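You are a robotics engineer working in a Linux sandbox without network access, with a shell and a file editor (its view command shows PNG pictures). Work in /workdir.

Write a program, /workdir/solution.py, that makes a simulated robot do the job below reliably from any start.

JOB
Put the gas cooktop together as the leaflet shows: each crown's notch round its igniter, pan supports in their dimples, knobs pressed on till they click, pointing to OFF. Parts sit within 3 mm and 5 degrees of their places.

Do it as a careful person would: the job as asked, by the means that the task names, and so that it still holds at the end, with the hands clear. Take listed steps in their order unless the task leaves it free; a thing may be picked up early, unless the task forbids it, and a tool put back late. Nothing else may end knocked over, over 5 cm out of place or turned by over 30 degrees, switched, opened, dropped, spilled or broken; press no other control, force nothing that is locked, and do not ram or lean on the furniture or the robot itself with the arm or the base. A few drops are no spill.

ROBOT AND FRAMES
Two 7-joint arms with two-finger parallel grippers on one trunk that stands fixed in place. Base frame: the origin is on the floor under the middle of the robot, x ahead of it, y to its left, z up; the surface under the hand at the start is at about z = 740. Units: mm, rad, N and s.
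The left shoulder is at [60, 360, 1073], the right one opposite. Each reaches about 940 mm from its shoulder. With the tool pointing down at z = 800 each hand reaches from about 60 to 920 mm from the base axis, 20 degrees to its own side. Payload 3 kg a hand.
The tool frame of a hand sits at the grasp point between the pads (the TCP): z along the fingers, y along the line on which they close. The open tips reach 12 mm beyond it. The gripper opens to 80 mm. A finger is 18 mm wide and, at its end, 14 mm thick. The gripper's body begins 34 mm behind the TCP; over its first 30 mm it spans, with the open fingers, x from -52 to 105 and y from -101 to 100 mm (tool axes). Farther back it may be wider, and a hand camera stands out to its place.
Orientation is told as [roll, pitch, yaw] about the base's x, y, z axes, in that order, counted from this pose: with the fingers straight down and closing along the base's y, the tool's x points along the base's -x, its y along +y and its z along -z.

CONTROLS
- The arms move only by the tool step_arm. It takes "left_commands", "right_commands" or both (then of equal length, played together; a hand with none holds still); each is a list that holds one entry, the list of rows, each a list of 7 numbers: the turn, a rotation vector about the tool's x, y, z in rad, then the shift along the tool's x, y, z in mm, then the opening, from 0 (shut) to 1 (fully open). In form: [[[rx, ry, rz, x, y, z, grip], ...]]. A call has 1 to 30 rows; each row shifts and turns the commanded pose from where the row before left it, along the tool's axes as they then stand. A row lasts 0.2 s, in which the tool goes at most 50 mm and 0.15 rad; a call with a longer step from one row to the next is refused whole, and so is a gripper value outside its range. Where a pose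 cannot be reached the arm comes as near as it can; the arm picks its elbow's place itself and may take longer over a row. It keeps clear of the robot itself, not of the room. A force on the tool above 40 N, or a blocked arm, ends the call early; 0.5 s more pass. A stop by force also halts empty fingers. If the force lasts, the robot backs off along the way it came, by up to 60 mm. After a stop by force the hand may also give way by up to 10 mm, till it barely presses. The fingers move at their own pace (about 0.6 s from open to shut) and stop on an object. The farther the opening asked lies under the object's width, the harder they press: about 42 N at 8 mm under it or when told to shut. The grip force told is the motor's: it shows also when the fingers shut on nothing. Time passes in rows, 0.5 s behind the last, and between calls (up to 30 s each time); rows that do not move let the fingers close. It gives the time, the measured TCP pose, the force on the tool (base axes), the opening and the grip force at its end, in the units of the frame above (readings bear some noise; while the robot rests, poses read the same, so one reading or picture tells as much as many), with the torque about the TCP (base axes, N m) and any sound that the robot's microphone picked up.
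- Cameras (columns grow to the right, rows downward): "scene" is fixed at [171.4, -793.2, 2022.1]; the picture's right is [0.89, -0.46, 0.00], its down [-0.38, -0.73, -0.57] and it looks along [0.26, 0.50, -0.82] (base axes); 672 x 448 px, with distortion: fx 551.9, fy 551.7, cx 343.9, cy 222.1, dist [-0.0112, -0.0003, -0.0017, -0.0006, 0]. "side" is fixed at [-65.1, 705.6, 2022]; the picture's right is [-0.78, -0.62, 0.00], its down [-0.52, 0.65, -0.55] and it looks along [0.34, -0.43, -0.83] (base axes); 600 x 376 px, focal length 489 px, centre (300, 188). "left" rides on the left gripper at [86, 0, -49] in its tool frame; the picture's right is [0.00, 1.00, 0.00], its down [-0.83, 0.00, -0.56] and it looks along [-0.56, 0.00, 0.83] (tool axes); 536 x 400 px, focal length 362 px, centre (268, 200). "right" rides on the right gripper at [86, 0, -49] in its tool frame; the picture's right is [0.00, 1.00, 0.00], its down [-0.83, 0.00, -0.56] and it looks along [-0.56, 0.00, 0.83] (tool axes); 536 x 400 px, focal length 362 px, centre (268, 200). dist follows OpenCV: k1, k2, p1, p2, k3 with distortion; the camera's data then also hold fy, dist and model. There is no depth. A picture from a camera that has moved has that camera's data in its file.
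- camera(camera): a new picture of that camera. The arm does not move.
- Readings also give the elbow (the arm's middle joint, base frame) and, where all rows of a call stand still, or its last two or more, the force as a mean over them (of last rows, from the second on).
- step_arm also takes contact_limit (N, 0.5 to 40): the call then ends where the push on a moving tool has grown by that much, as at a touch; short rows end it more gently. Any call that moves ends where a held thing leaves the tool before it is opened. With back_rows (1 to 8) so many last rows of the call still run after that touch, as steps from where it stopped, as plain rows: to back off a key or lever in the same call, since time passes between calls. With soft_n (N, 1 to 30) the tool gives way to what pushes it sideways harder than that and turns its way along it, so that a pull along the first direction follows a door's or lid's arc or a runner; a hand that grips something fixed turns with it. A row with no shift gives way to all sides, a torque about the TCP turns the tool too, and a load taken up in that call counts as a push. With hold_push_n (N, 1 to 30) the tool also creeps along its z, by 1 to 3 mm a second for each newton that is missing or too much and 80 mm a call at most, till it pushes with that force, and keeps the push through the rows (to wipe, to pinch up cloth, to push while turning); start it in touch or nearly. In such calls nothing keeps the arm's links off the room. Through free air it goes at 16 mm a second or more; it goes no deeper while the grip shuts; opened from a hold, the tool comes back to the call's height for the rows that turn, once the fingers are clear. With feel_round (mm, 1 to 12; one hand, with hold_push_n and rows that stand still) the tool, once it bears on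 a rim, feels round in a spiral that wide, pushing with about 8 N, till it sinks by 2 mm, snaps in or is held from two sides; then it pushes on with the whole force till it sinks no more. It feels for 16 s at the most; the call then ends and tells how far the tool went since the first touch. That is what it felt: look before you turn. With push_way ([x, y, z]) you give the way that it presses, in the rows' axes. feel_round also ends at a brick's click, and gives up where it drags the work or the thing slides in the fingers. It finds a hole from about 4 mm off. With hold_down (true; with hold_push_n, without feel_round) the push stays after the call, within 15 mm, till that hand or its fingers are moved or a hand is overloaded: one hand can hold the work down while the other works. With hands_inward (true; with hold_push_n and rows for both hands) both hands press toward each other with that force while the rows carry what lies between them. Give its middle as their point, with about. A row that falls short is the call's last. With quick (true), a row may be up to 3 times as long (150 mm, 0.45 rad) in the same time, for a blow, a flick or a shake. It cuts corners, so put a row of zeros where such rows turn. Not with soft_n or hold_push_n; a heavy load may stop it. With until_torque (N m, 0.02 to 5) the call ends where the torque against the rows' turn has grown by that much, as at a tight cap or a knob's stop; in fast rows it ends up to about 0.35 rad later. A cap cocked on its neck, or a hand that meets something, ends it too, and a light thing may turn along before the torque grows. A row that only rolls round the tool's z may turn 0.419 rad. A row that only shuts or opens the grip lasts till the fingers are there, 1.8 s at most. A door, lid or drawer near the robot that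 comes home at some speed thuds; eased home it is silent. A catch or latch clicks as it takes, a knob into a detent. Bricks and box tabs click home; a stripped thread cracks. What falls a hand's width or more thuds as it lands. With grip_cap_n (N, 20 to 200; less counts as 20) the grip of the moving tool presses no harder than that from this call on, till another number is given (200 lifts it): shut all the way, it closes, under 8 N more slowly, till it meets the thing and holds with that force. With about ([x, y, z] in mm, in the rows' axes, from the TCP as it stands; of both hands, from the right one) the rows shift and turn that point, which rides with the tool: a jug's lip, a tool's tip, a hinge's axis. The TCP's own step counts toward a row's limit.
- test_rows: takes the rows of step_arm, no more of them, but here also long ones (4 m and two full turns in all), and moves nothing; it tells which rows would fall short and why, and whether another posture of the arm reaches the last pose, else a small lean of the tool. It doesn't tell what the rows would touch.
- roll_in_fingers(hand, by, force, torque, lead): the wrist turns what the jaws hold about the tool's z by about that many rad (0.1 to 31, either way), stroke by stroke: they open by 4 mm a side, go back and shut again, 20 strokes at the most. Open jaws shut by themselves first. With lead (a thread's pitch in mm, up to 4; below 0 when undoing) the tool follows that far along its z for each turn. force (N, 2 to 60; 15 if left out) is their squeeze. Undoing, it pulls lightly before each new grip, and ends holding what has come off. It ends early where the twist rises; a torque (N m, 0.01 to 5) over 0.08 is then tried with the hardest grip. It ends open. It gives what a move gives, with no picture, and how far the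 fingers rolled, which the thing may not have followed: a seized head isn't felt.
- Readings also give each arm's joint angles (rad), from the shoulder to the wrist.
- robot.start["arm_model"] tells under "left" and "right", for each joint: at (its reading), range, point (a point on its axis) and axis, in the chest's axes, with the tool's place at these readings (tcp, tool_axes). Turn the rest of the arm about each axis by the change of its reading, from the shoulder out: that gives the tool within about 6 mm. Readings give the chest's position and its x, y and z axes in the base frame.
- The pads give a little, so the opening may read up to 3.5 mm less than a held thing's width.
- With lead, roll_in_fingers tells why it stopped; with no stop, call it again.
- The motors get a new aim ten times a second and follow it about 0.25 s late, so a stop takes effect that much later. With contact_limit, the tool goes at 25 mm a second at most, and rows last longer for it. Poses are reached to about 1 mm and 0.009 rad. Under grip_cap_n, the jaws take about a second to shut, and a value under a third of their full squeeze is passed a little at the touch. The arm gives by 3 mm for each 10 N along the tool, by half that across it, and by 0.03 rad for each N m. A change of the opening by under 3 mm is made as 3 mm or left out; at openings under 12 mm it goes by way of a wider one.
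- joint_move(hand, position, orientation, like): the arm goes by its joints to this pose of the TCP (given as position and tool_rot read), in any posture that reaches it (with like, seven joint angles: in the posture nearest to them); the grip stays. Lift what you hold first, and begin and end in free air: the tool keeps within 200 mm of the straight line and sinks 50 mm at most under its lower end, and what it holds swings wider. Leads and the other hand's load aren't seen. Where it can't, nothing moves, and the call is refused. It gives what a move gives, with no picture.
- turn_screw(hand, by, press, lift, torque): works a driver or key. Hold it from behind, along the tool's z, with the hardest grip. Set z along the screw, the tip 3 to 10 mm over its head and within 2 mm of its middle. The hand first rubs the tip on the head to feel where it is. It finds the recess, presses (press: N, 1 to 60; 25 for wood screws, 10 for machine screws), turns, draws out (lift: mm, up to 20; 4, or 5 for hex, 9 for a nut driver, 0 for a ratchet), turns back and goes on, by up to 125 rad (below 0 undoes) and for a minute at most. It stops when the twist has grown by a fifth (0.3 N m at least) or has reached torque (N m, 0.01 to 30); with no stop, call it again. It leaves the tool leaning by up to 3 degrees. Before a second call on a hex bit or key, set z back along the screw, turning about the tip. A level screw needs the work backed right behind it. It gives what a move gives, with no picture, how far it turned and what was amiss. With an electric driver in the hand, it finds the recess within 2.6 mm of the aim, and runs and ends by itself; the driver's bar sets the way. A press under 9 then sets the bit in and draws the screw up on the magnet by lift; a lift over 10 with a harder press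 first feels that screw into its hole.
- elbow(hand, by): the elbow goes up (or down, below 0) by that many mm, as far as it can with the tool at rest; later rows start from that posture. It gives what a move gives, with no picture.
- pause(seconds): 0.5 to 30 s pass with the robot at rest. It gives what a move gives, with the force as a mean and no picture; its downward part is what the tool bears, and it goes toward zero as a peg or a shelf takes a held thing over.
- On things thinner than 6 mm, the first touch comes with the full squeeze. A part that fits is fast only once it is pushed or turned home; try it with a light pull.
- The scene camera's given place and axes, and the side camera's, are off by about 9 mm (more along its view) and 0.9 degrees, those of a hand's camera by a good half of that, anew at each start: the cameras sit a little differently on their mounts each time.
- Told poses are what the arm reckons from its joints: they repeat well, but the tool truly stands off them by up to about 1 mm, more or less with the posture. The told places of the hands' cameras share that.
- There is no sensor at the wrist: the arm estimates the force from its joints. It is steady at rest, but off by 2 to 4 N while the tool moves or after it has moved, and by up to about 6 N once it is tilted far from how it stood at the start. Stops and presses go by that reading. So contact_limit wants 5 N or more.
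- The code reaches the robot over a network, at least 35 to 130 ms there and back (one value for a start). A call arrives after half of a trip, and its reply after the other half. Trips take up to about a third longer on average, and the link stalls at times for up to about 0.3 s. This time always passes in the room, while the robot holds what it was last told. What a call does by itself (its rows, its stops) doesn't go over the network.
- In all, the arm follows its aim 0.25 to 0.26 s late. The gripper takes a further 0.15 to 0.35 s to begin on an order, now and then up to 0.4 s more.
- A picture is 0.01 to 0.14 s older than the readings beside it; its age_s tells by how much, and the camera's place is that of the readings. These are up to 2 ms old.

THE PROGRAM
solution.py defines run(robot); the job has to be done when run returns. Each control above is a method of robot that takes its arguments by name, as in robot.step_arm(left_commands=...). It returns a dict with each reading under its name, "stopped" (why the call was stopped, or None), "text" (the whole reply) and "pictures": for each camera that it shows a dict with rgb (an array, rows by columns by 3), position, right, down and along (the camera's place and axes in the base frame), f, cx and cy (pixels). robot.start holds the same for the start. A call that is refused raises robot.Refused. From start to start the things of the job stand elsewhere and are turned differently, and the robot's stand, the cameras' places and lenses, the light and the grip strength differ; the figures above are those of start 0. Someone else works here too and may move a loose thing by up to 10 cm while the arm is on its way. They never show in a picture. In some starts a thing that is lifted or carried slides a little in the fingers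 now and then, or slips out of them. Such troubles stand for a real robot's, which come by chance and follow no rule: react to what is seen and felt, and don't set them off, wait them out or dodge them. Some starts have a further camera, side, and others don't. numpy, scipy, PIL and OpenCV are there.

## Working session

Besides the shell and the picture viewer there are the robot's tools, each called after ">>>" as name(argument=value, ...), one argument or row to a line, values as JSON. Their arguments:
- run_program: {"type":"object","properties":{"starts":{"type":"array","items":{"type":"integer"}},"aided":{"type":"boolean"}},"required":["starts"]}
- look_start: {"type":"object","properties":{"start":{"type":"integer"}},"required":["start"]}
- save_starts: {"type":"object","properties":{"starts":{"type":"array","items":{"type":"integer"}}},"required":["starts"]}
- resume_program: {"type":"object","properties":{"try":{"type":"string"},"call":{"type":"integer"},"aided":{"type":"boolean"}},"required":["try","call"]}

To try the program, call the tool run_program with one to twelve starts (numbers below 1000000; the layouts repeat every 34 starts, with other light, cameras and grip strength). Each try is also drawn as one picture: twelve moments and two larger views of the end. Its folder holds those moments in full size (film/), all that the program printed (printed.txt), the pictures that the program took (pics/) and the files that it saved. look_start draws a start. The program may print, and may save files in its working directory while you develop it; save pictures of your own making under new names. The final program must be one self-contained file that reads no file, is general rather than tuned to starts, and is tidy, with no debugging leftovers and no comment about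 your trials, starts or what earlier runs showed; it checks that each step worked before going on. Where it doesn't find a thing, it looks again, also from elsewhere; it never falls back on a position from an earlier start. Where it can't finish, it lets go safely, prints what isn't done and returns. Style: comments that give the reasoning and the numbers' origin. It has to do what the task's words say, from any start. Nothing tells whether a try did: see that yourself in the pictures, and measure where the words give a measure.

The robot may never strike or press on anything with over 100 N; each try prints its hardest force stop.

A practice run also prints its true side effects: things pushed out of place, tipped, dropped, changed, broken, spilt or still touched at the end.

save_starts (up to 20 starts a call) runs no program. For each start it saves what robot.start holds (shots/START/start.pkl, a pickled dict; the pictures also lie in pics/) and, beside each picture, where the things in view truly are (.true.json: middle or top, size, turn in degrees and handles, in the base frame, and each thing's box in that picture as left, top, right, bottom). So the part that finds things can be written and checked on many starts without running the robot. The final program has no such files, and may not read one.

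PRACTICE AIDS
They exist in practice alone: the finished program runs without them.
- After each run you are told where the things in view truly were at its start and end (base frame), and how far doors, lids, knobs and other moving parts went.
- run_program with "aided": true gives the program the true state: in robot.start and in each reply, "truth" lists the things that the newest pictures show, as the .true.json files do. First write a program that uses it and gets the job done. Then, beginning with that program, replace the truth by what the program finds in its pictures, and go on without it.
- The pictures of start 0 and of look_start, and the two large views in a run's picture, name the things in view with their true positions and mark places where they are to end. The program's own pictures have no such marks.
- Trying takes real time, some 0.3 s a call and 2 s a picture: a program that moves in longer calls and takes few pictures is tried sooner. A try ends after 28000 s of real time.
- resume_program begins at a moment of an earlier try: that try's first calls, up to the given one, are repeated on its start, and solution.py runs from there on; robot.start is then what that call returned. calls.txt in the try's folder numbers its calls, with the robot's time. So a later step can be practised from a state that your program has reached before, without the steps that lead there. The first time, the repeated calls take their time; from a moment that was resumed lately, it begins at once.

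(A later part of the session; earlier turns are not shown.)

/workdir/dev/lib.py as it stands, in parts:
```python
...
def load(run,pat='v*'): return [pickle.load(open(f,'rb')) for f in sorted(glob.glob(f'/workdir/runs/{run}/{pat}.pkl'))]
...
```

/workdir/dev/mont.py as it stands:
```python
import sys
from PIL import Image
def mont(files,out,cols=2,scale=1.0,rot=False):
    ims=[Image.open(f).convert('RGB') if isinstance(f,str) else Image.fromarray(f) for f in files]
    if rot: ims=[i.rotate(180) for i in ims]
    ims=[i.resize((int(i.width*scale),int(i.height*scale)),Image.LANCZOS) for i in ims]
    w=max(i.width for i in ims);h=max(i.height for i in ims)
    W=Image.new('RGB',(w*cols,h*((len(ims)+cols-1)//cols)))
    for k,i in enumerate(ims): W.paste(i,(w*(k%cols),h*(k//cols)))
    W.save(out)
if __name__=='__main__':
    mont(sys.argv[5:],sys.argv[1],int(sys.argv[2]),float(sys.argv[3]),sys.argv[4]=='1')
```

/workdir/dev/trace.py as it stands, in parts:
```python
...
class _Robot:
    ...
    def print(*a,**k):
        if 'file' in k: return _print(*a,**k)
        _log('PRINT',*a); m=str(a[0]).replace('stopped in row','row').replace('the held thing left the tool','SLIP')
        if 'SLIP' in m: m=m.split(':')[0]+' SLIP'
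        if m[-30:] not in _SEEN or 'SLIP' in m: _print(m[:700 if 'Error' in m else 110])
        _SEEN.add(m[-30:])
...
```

```bash
cd /workdir && tail -c +29001 src/60_job.py; ls dev
```

```text
st("withdrawing", self.withdraw)
        print("Not done: " + ", ".join(undone) if undone else "The cooktop is put together.")


def run(robot):
    Job(robot).run()
_all.py
ba.py
ba2.py
ba2_cam.npy
ba3.py
ba_cam.npy
ba_tool.npy
base.py
build.py
cal1.pkl
ck.pkl
closes.py
ct.pkl
dbg.py
drops.py
ed.py
elb.py
ev.sh
exp1.py
exp2.py
exp3.py
exp4.py
exp5.py
exp6.py
geo.py
homes.py
inj_sup.py
inject.py
knobs.pkl
last.py
lay.py
ld.py
lf.pkl
lib.py
maps.py
meas.py
mont.py
rims.py
seq.py
slips.py
stats.py
t_dark.py
t_elbow.py
t_find.py
t_find2.py
t_flip.py
t_fold.py
t_fore.py
t_knob.py
t_knob2.py
t_leaf.py
t_map.py
t_move.py
t_plan.py
t_ptr.py
t_round.py
t_shift.py
t_slide.py
t_sup.py
t_why.py
tq.sh
tr.sh
trace.py
truth.pkl
twist.py
winds.py
x_short.py
yaws.py
```

View /workdir/runs/048_start337/film.png

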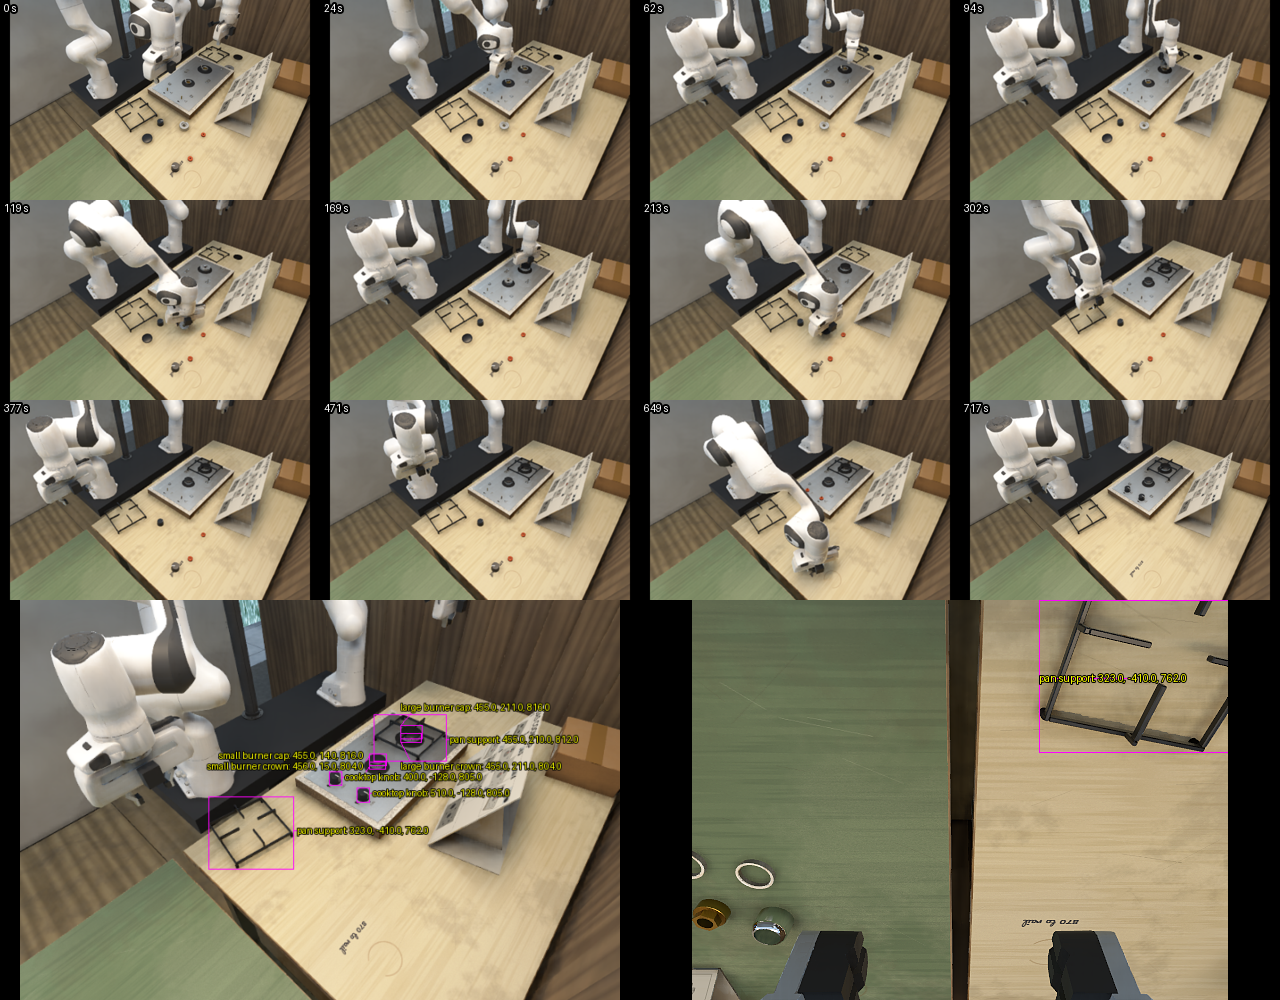

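View /workdir/runs/048_start331/film.png

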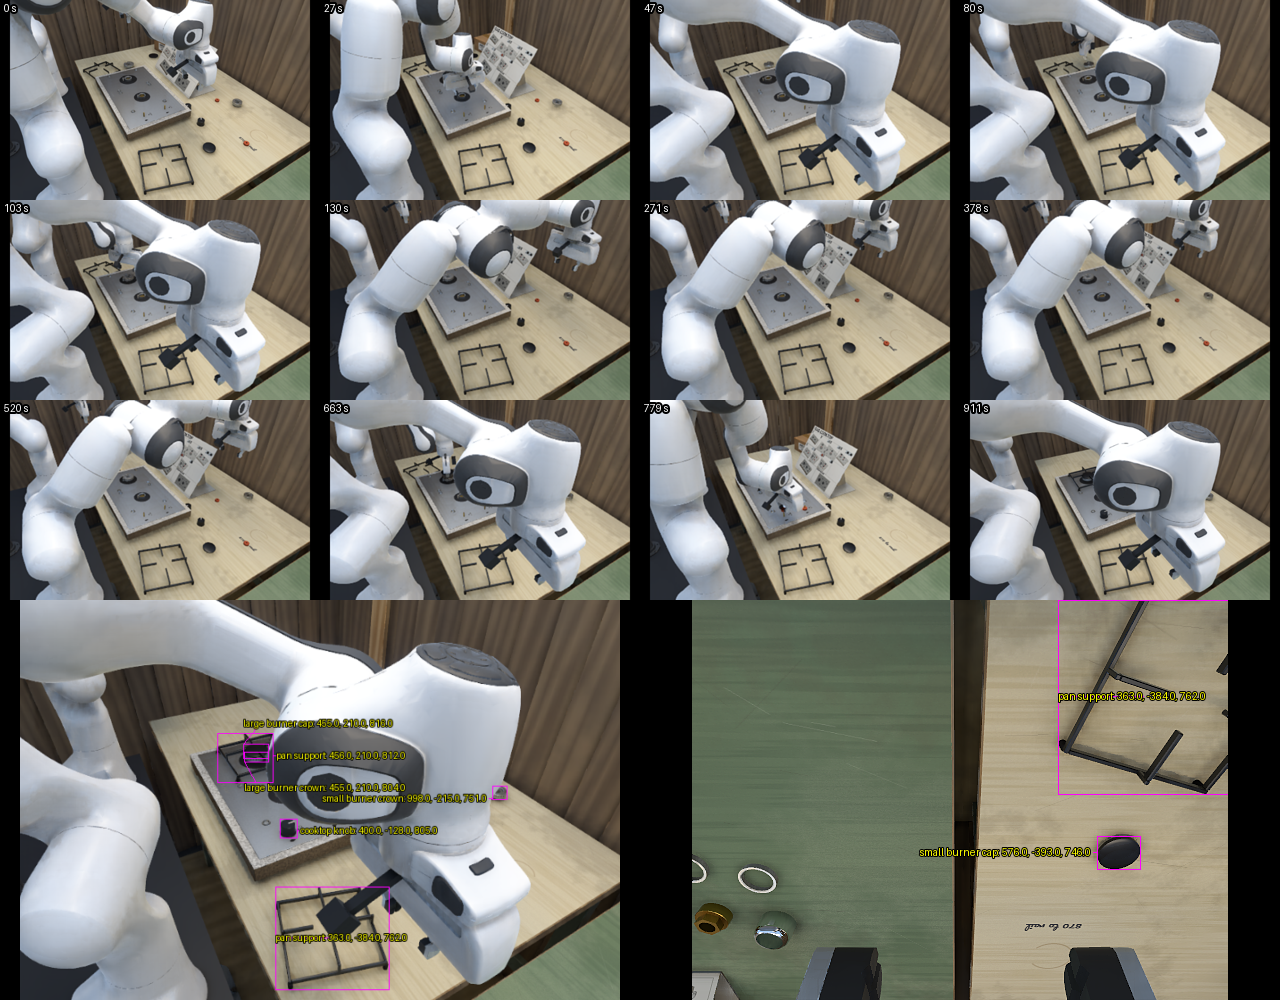

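```bash
cd /workdir; cat dev/last.py dev/trace.py dev/lib.py; ls runs/048_start337 runs/048_start337/pics | head -30; cut -c1-200 runs/048_start337/calls.txt | sed -n '255,400p'
```

```text
import sys,glob,cv2,numpy as np
run,a,b=sys.argv[1],int(sys.argv[2]),int(sys.argv[3])
fs=sorted(glob.glob(f'/workdir/runs/{run}/pics/*.png'),key=lambda f:int(f.split('/')[-1].split('_')[0]))
fs=[f for f in fs if 'left' in f or 'right' in f][a:b or None]
ims=[]
for f in fs:
    im=cv2.imread(f)[::-1,::-1]; im=(255*(im/255)**.7).astype(np.uint8); im=cv2.resize(im,(268,200),interpolation=cv2.INTER_AREA)
    cv2.putText(im,run[-3:]+' '+f.split('/')[-1][:-4],(3,195),0,.45,(0,255,255),1); ims.append(im)
while len(ims)%6: ims.append(ims[0]*0)
cv2.imwrite(sys.argv[4],np.vstack([np.hstack(ims[i:i+6]) for i in range(0,len(ims),6)]))
# ---- development tracing (not part of the final program)
import pickle as _pk, time as _t, sys as _sys, traceback as _tb
_LOG=open('trace.txt','w'); _N=[0]; _T=[0.0]; _TRUTH=[None]
def _log(*a): print('%5.0f'%_T[0],*a,file=_LOG,flush=True)
def _r(x,n=1): return np.round(np.asarray(x,float),n).tolist()
def _pp(P): return '%s rpy%s'%(_r(P.p),_r(Rotation.from_matrix(P.R).as_euler('xyz',degrees=True)))
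def _who():
    f=_sys._getframe(2)
    while f and not (isinstance(f.f_locals.get('self'),Job) and f.f_code.co_name not in('find_way','travel','w','<genexpr>','<listcomp>')): f=f.f_back
    return f.f_code.co_name if f else '?'
class _Robot:
    def __init__(s,r): s.r=r; s.start=r.start; s.Refused=r.Refused; s.calls=0
    def step_arm(s,**k):
        r=s.r.step_arm(**k); s.calls+=1; _T[0]=r['time']; side='left' if 'left_commands' in k else 'right'
        o={a:b for a,b in k.items() if 'commands' not in a}
        _log(' #%d'%s.calls,_who(),side[0],len(k[side+'_commands'][0]),o or '',r[side+'_position'],_r(np.degrees(r[side+'_tool_rot'])),'f',r[side+'_force'],'w',r[side+'_gripper_width'],'e',_r(r[side+'_elbow'],0),'q',_r(r[side+'_joint angles'][:4]),r.get('heard',''),(r['stopped'] or '')[:130],*[l[:160] for l in r['text'].split('\n') if 'out of reach' in l])
        return r
    def elbow(s,**k):
        r=s.r.elbow(**k); s.calls+=1; _T[0]=r['time']; side=k['hand']
        _log(' #%d'%s.calls,'ELBOW',side[0],0,r[side+'_position'],_r(np.degrees(r[side+'_tool_rot'])),'f',r[side+'_force'],'w',r[side+'_gripper_width'],'e',_r(r[side+'_elbow'],0),'by %d'%k['by'],_r(r[side+'_joint angles']),(r['stopped'] or '')[:130])
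        return r
    def joint_move(s,**k):
        try: r=s.r.joint_move(**k)
        except s.Refused as e: _log('UNWIND refused',str(e)[:200]); raise
        s.calls+=1; _T[0]=r['time']; side=k['hand']
        _log(' #%d'%s.calls,'UNWIND',side[0],r[side+'_position'],_r(r[side+'_joint angles']),(r['stopped'] or '')[:130])
        return r
    def test_rows(s,**k):
        r=s.r.test_rows(**k); s.calls+=1
        if 'fall short' in r['text']: _log('  test_rows',r['text'][:300])
        return r
    def camera(s,**k):
        r=s.r.camera(**k); s.calls+=1; s.pic=r['pictures'][k['camera']]; _TRUTH[0]=r.get('truth'); return r
    def __getattr__(s,n): return getattr(s.r,n)
_look=Arm.look
def look(self):
    v=_look(self); _N[0]+=1; w=_who(); v.n=_N[0]
    _pk.dump(dict(pic=self.robot.pic,p=self.tool.p,w=self.opening,mount=self.mount,side=self.side,truth=_TRUTH[0],who=w,load=self.load and self.load.kind.name,hold=self.load and (self.hold.p,self.hold.R),
        ck=_JOB[0].scene and (_JOB[0].scene.cooktop.p,_JOB[0].scene.cooktop.yaw),seated=[(p.kind.name,p.pose.p,p.pose.R) for p in _JOB[0].scene.seated] if _JOB[0].scene else [],loose=[(p.kind.name,p.pose.p,p.pose.R) for p in _JOB[0].scene.loose] if _JOB[0].scene else []),open('v%03d.pkl'%_N[0],'wb'))
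    _log(' LOOK v%03d'%_N[0],w); return v
Arm.look=look
_fit=fit_shape
def fit_shape(views,shape,pose,*a,**k):
    f=_fit(views,shape,pose,*a,**k); w=_sys._getframe(1).f_code.co_name
    if w=='<genexpr>': w='refit'
    if not w.startswith('find'): _log('    fit',w,'m%.2f n%d'%(f.match,f.count),'d',_pp(Pose(f.pose.p-pose.p,f.pose.R@pose.R.T)),'->',_r(f.pose.p),_r(np.degrees(f.pose.yaw)))
    return f
def _wrap(name,after):
    fn=getattr(Job,name)
    def w(self,*a,**k):
        r=fn(self,*a,**k); after(self,r,*a); return r
    setattr(Job,name,w)
def _true(kind,p):
    c=[t for t in _TRUTH[0] or [] if kind.family in t['name'] and np.hypot(*(np.array(t['centre'][:2])-p[:2]))<30]
    return [(t['centre'],t['yaw'],t['tilt'],t['foot_top_z']) for t in c]
_wrap('calibrate',lambda s,r,arm,v:_log('CAL',arm.side,_r(arm.mount[:3]),_r(arm.mount[3:],4),_pp(s.scene.cooktop)))
_wrap('survey',lambda s,r:_log('SURVEY leaflet',s.scene.leaflet and _pp(s.scene.leaflet),*['\n      %s %s %.0f m%.2f'%(p.kind.name,_r(p.pose.p[:2],0),np.degrees(p.pose.yaw),p.match) for p in s.scene.loose]))
_wrap('take',lambda s,r,part,seat:_log('TOOK',seat.name,r.arm.side,'c%.1f'%r.cost,_r(r.at[:3]),_r(np.degrees(r.at[3:])),'direct' if r.direct else 'STAGE'))
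_wrap('slide_leaflet',lambda s,r,shift:_log('SLID',_r(shift),_pp(s.scene.leaflet),[(t['centre'],t['yaw'],t['tilt']) for t in _TRUTH[0] or [] if t['name']=='leaflet']))
_wrap('check_hold',lambda s,r,arm,v:_log('    hold',_r(arm.hold.p),'part',_pp(v.tool*arm.hold),_true(arm.load.kind,v.tool.p)))
_wrap('inspect',lambda s,r,arm,seat,part:_log('SEATED',seat.name,_true(seat.kind,part.pose.p)))
_wrap('look_round',lambda s,r,k,p:_log('ROUND',k.name,_r(p,0),[(_r(q.middle),_r(np.degrees(q.pose.tilt),0),_r(q.match,2)) for q in s.scene.loose if q.kind is k],[(t['centre'],t['tilt']) for t in _TRUTH[0] or [] if k.family in t['name']]))
_SEEN=set(); _JOB=[None]; _print=print
def run(robot):
    global print
    def print(*a,**k):
        if 'file' in k: return _print(*a,**k)
        _log('PRINT',*a); m=str(a[0]).replace('stopped in row','row').replace('the held thing left the tool','SLIP')
        if 'SLIP' in m: m=m.split(':')[0]+' SLIP'
        if m[-30:] not in _SEEN or 'SLIP' in m: _print(m[:700 if 'Error' in m else 110])
        _SEEN.add(m[-30:])
    t=_t.time(); R=_Robot(robot); _JOB[0]=Job(R)
    try: _JOB[0].run()
    except Exception: print(_tb.format_exc()[-700:])
    _print('time %.0f real %.0f cpu %.0f calls %d pics %d'%(_T[0],_t.time()-t,_t.process_time(),R.calls,_N[0]))
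import glob,pickle,os,sys,time
sys.path.insert(0,'/workdir/dev')
from mont import mont
_src=''.join(open(f).read() for f in sorted(glob.glob('/workdir/src/*.py')))
open(f'/tmp/_all{os.getpid()}.py','w').write(_src); import shutil; shutil.copy(f'/tmp/_all{os.getpid()}.py',f'/workdir/dev/_t{os.getpid()}'); os.replace(f'/workdir/dev/_t{os.getpid()}','/workdir/dev/_all.py'); os.remove(f'/tmp/_all{os.getpid()}.py')
from _all import *
View.rgb=property(lambda v:(v.levels/2)**2/110-6)
TR=pickle.load(open('/workdir/dev/truth.pkl','rb'))
def load(run,pat='v*'): return [pickle.load(open(f,'rb')) for f in sorted(glob.glob(f'/workdir/runs/{run}/{pat}.pkl'))]
def mkview(v,mount=np.zeros(6)): return View(v['pic'],v['p'],v.get('w',80.),mount)
def survey_raw(s): return load(os.path.basename(sorted(glob.glob(f'/workdir/runs/0[01]*_start{s+34}'))[0]),'s[0-3]*')
def overlay(view,shape,pose,z=3,crop=True,gamma=.7,im=None,pad=25):
    pl,px,n,e=outline(view,shape,pose,None)
    if im is None: im=cv2.resize((255*(view.rgb/255)**gamma).astype(np.uint8),None,fx=z,fy=z,interpolation=cv2.INTER_CUBIC)
    for p in px: cv2.circle(im,tuple(int(round(((c+.5)*z-.5)*4)) for c in p),3,(0,255,0),-1,shift=2)
    if crop and len(px):
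        a=np.maximum((px.min(0)-pad)*z,0).astype(int); b=((px.max(0)+pad)*z).astype(int); im=im[a[1]:b[1],a[0]:b[0]]
    return np.ascontiguousarray(im[::-1,::-1]) if crop is not None else im
CK=pickle.load(open('/workdir/dev/ck.pkl','rb'))
KIND={'large burner crown':CROWNS['large'],'small burner crown':CROWNS['small'],'large burner cap':CAPS['large'],'small burner cap':CAPS['small'],'spindle seal':SEAL,'cooktop knob':KNOB,'pan support':SUPPORT}
def survey(s):
    mL,mR,cL,cR=CK[s]
    if s in(2,20): mR=np.zeros(6)
    return [mkview(v,(mL,mR)[k%2]) for k,v in enumerate(survey_raw(s))],Pose.level(*cL.p[:2],790,cL.yaw)
def truth_pose(t):
    return Pose.level(*t['centre'][:2],t['foot_top_z'][0],np.radians(t['yaw']+(90 if 'knob' in t['name'] else -90 if 'crown' in t['name'] else 0)))
def RV(run,n):
    d=pickle.load(open(glob.glob(f'/workdir/runs/{run}*')[0]+'/v%03d.pkl'%n,'rb')); v=View(d['pic'],d['p'],d['w'],d['mount']); v.d=d; return v
BYNAME={k.name:k for k in ROUND_KINDS+[SUPPORT]}
def show(items,cols=4,scale=.75,gamma=.7,out='/workdir/v/m.png'):
    ims=[]
    for it in items:
        v=RV(*it[:2]); im=(255*(v.rgb/255)**gamma).astype(np.uint8)[::-1,::-1].copy(); cv2.putText(im,'%s v%d %s'%(it[0][-7:],it[1],v.d['who']),(5,392),0,.6,(255,255,0),2); ims.append(im)
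    mont(ims,out,cols,scale)
import re
def scene_of(run,v):
    d=v.d; sc=Scene(Pose.level(*d['ck'][0],d['ck'][1]))
    t=open(glob.glob(f'/workdir/runs/{run}*')[0]+'/trace.txt').read(); m=re.search(r'SURVEY leaflet (\[.*?\]) rpy(\[.*?\])',t)
    if m: sc.leaflet=Pose.level(*eval(m[1]),np.radians(eval(m[2])[2]))
    sc.loose=[Part(BYNAME[n],Pose(p,R)) for n,p,R in d['loose']]
    for n,p,R in d['seated']:
        seat=min((s for s in sc.seats if s.kind.name==n),key=lambda s:np.linalg.norm(s.pose(sc.cooktop).p-p)); seat.part=Part(BYNAME[n],Pose(p,R))
    return sc
def rounds(pat):
    out=[]
    for f in sorted(glob.glob(f'/workdir/runs/{pat}*/trace.txt')):
        looks=[]
        for l in open(f):
            m=re.search(r'LOOK v(\d+)',l)
            if m: looks.append(int(m[1]))
            m=re.search(r'ROUND ([a-z ]+) (\[.*?\])',l)
            if m: out.append((f.split('/')[-2],m[1],np.array(eval(m[2])),looks[-2:]))
    return out
def truths(v,kind): return [t for t in v.d['truth'] or [] if KIND.get(t['name']) is kind]
runs/048_start337:
calls.txt
film
film.png
pics
printed.txt
solution.py

runs/048_start337/pics:
000_left.json
000_left.png
000_right.json
000_right.png
000_scene.json
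000_scene.png
000_side.json
000_side.png
006_right.json
006_right.png
011_right.json
011_right.png
015_right.json
015_right.png
018_right.json
018_right.png
022_right.json
022_right.png
025_right.json
025_right.png
029_right.json
255 326.1 s camera
256 326.4 s test_rows
257 332.2 s step_arm
258 332.4 s test_rows
259 334.2 s step_arm
260 335.2 s step_arm
261 335.3 s camera
262 335.4 s test_rows
263 337.0 s step_arm
264 338.0 s step_arm
265 338.1 s camera
266 339.1 s test_rows
267 341.4 s step_arm
268 341.5 s test_rows
269 347.3 s step_arm
270 348.3 s step_arm
271 348.4 s camera
272 348.9 s test_rows
273 354.7 s step_arm
274 354.8 s test_rows
275 356.6 s step_arm
276 357.6 s step_arm
277 357.7 s camera
278 357.9 s test_rows
279 359.5 s step_arm
280 360.5 s step_arm
281 360.5 s camera
282 361.6 s test_rows
283 363.9 s step_arm
284 364.0 s test_rows
285 369.8 s step_arm
286 370.9 s step_arm
287 370.9 s camera
288 371.2 s test_rows
289 377.0 s step_arm
290 377.1 s test_rows
291 379.0 s step_arm
292 380.0 s step_arm
293 380.1 s camera
294 380.2 s test_rows
295 382.0 s step_arm
296 383.0 s step_arm
297 383.1 s camera
298 384.1 s test_rows
299 386.3 s step_arm
300 386.5 s test_rows
301 392.3 s step_arm
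302 392.5 s test_rows
303 393.7 s step_arm
304 394.9 s step_arm
305 395.0 s camera
306 395.2 s test_rows
307 401.1 s step_arm
308 401.2 s test_rows
309 403.0 s step_arm
310 404.0 s step_arm
311 404.1 s camera
312 404.3 s test_rows
313 405.9 s step_arm
314 406.9 s step_arm
315 407.0 s camera
316 408.1 s test_rows
317 410.2 s step_arm
318 410.4 s test_rows
319 416.2 s step_arm
320 417.2 s step_arm
321 417.3 s camera
322 417.6 s test_rows
323 423.4 s step_arm
324 423.5 s test_rows
325 425.3 s step_arm
326 426.4 s step_arm
327 426.5 s camera
328 426.6 s test_rows
329 428.2 s step_arm
330 429.2 s step_arm
331 429.3 s camera
332 431.5 s elbow
333 431.6 s test_rows
334 433.8 s step_arm
335 434.0 s test_rows
336 439.8 s step_arm
337 440.9 s step_arm
338 440.9 s camera
339 441.2 s test_rows
340 447.1 s step_arm
341 447.2 s test_rows
342 449.0 s step_arm
343 450.0 s step_arm
344 450.1 s camera
345 450.3 s test_rows
346 451.9 s step_arm
347 452.9 s step_arm
348 453.0 s camera
349 454.0 s test_rows
350 456.2 s step_arm
351 456.4 s test_rows
352 462.2 s step_arm
353 463.2 s step_arm
354 463.3 s camera
355 463.5 s test_rows
356 469.4 s step_arm
357 469.5 s test_rows
358 471.4 s step_arm
359 472.4 s step_arm
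360 472.5 s camera
361 472.6 s test_rows
362 474.2 s step_arm
363 475.2 s step_arm
364 475.3 s camera
365 476.4 s test_rows
366 478.6 s step_arm
367 478.7 s test_rows
368 484.6 s step_arm
369 485.6 s step_arm
370 485.7 s camera
371 486.0 s test_rows
372 492.0 s step_arm
373 492.1 s test_rows
374 493.9 s step_arm
375 494.9 s step_arm
376 495.0 s camera
377 495.2 s test_rows
378 496.8 s step_arm
379 497.9 s step_arm
380 498.0 s camera
381 499.1 s test_rows
382 501.3 s step_arm
383 501.4 s test_rows
384 507.8 s step_arm
385 508.8 s step_arm
386 508.9 s camera
387 509.2 s test_rows
388 515.0 s step_arm
389 515.2 s test_rows
390 517.0 s step_arm
391 518.0 s step_arm
392 518.1 s camera
393 518.3 s test_rows
394 519.9 s step_arm
395 520.9 s step_arm
396 521.0 s camera
397 522.0 s test_rows
398 524.2 s step_arm
399 524.4 s test_rows
400 530.2 s step_arm
```

```bash
cd /workdir && ls runs/048_start337/pics | grep png | tr '\n' ' ' | cut -c1-2500; python - <<'E'
import json,glob
for f in sorted(glob.glob('/workdir/runs/048_start337/pics/*.json')):
    n=int(f.split('/')[-1][:3])
    if 205<=n<=310:
        d=json.load(open(f)); print(f.split('/')[-1],{k:([round(x,2) for x in v] if isinstance(v,list) else v) for k,v in d.items() if k in('position','along')})
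E
```

```text
000_left.png 000_right.png 000_scene.png 000_side.png 006_right.png 011_right.png 015_right.png 018_right.png 022_right.png 025_right.png 029_right.png 032_right.png 036_right.png 043_left.png 047_left.png 050_left.png 053_left.png 057_left.png 061_left.png 064_left.png 068_left.png 073_left.png 077_left.png 080_left.png 085_left.png 087_left.png 094_left.png 102_right.png 105_right.png 108_right.png 115_right.png 117_right.png 125_right.png 133_left.png 136_left.png 138_left.png 143_left.png 145_left.png 152_left.png 159_right.png 162_right.png 164_right.png 170_right.png 172_right.png 175_right.png 189_right.png 194_right.png 197_right.png 199_right.png 205_right.png 207_right.png 209_right.png 211_right.png 217_right.png 224_left.png 227_left.png 229_left.png 235_left.png 237_left.png 244_left.png 250_right.png 253_right.png 259_right.png 263_right.png 267_right.png 290_left.png 297_right.png 301_right.png 307_left.png 314_right.png 318_right.png 324_left.png 331_right.png 335_right.png 343_left.png 350_right.png 354_right.png 360_left.png 367_right.png 371_right.png 378_left.png 385_right.png 389_right.png 395_left.png 402_right.png 406_right.png 412_left.png 418_right.png 423_right.png 429_left.png 435_right.png 439_right.png 446_left.png 452_right.png 456_right.png 463_left.png 469_right.png 473_right.png 477_right.png 480_right.png 482_right.png 487_right.png 494_right.png 498_right.png 501_right.png 503_right.png 508_right.png 515_right.png 519_right.png 522_right.png 525_right.png 529_right.png 531_right.png 538_right.png 543_right.png 546_right.png 549_right.png 553_right.png 555_right.png 562_right.png 567_left.png 570_left.png 
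205_right.json {'position': [398.4, -50.2, 893.1], 'along': [0.36, 0.43, -0.83]}
207_right.json {'position': [399.0, -54.9, 888.4], 'along': [0.36, 0.44, -0.82]}
209_right.json {'position': [395.8, -58.1, 886.5], 'along': [0.37, 0.44, -0.82]}
211_right.json {'position': [395.1, -56.7, 884.7], 'along': [0.38, 0.45, -0.81]}
217_right.json {'position': [395.8, -57.2, 927.4], 'along': [0.38, 0.45, -0.81]}
224_left.json {'position': [330.3, 487.0, 906.0], 'along': [0.56, -0.05, -0.83]}
227_left.json {'position': [328.8, 487.1, 857.8], 'along': [0.56, -0.06, -0.83]}
229_left.json {'position': [329.6, 488.6, 836.6], 'along': [0.56, -0.06, -0.83]}
235_left.json {'position': [407.3, 210.1, 906.6], 'along': [0.57, 0.0, -0.82]}
237_left.json {'position': [406.3, 209.1, 900.5], 'along': [0.57, 0.0, -0.82]}
244_left.json {'position': [405.5, 209.9, 939.7], 'along': [0.57, -0.0, -0.82]}
250_right.json {'position': [313.6, -354.2, 905.5], 'along': [0.56, -0.1, -0.83]}
253_right.json {'position': [313.7, -353.9, 857.4], 'along': [0.56, -0.1, -0.83]}
259_right.json {'position': [313.5, -354.1, 905.1], 'along': [0.56, -0.1, -0.83]}
263_right.json {'position': [228.6, -410.6, 1099.5], 'along': [0.34, -0.0, -0.94]}
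267_right.json {'position': [309.4, -312.0, 1099.9], 'along': [0.14, -0.0, -0.99]}
290_left.json {'position': [348.5, -288.9, 907.7], 'along': [-0.11, -0.55, -0.83]}
297_right.json {'position': [185.2, -436.3, 1100.1], 'along': [0.33, -0.06, -0.94]}
301_right.json {'position': [282.4, -352.1, 1100.3], 'along': [0.14, -0.02, -0.99]}
307_left.json {'position': [351.8, -287.1, 907.2], 'along': [-0.11, -0.55, -0.83]}
```

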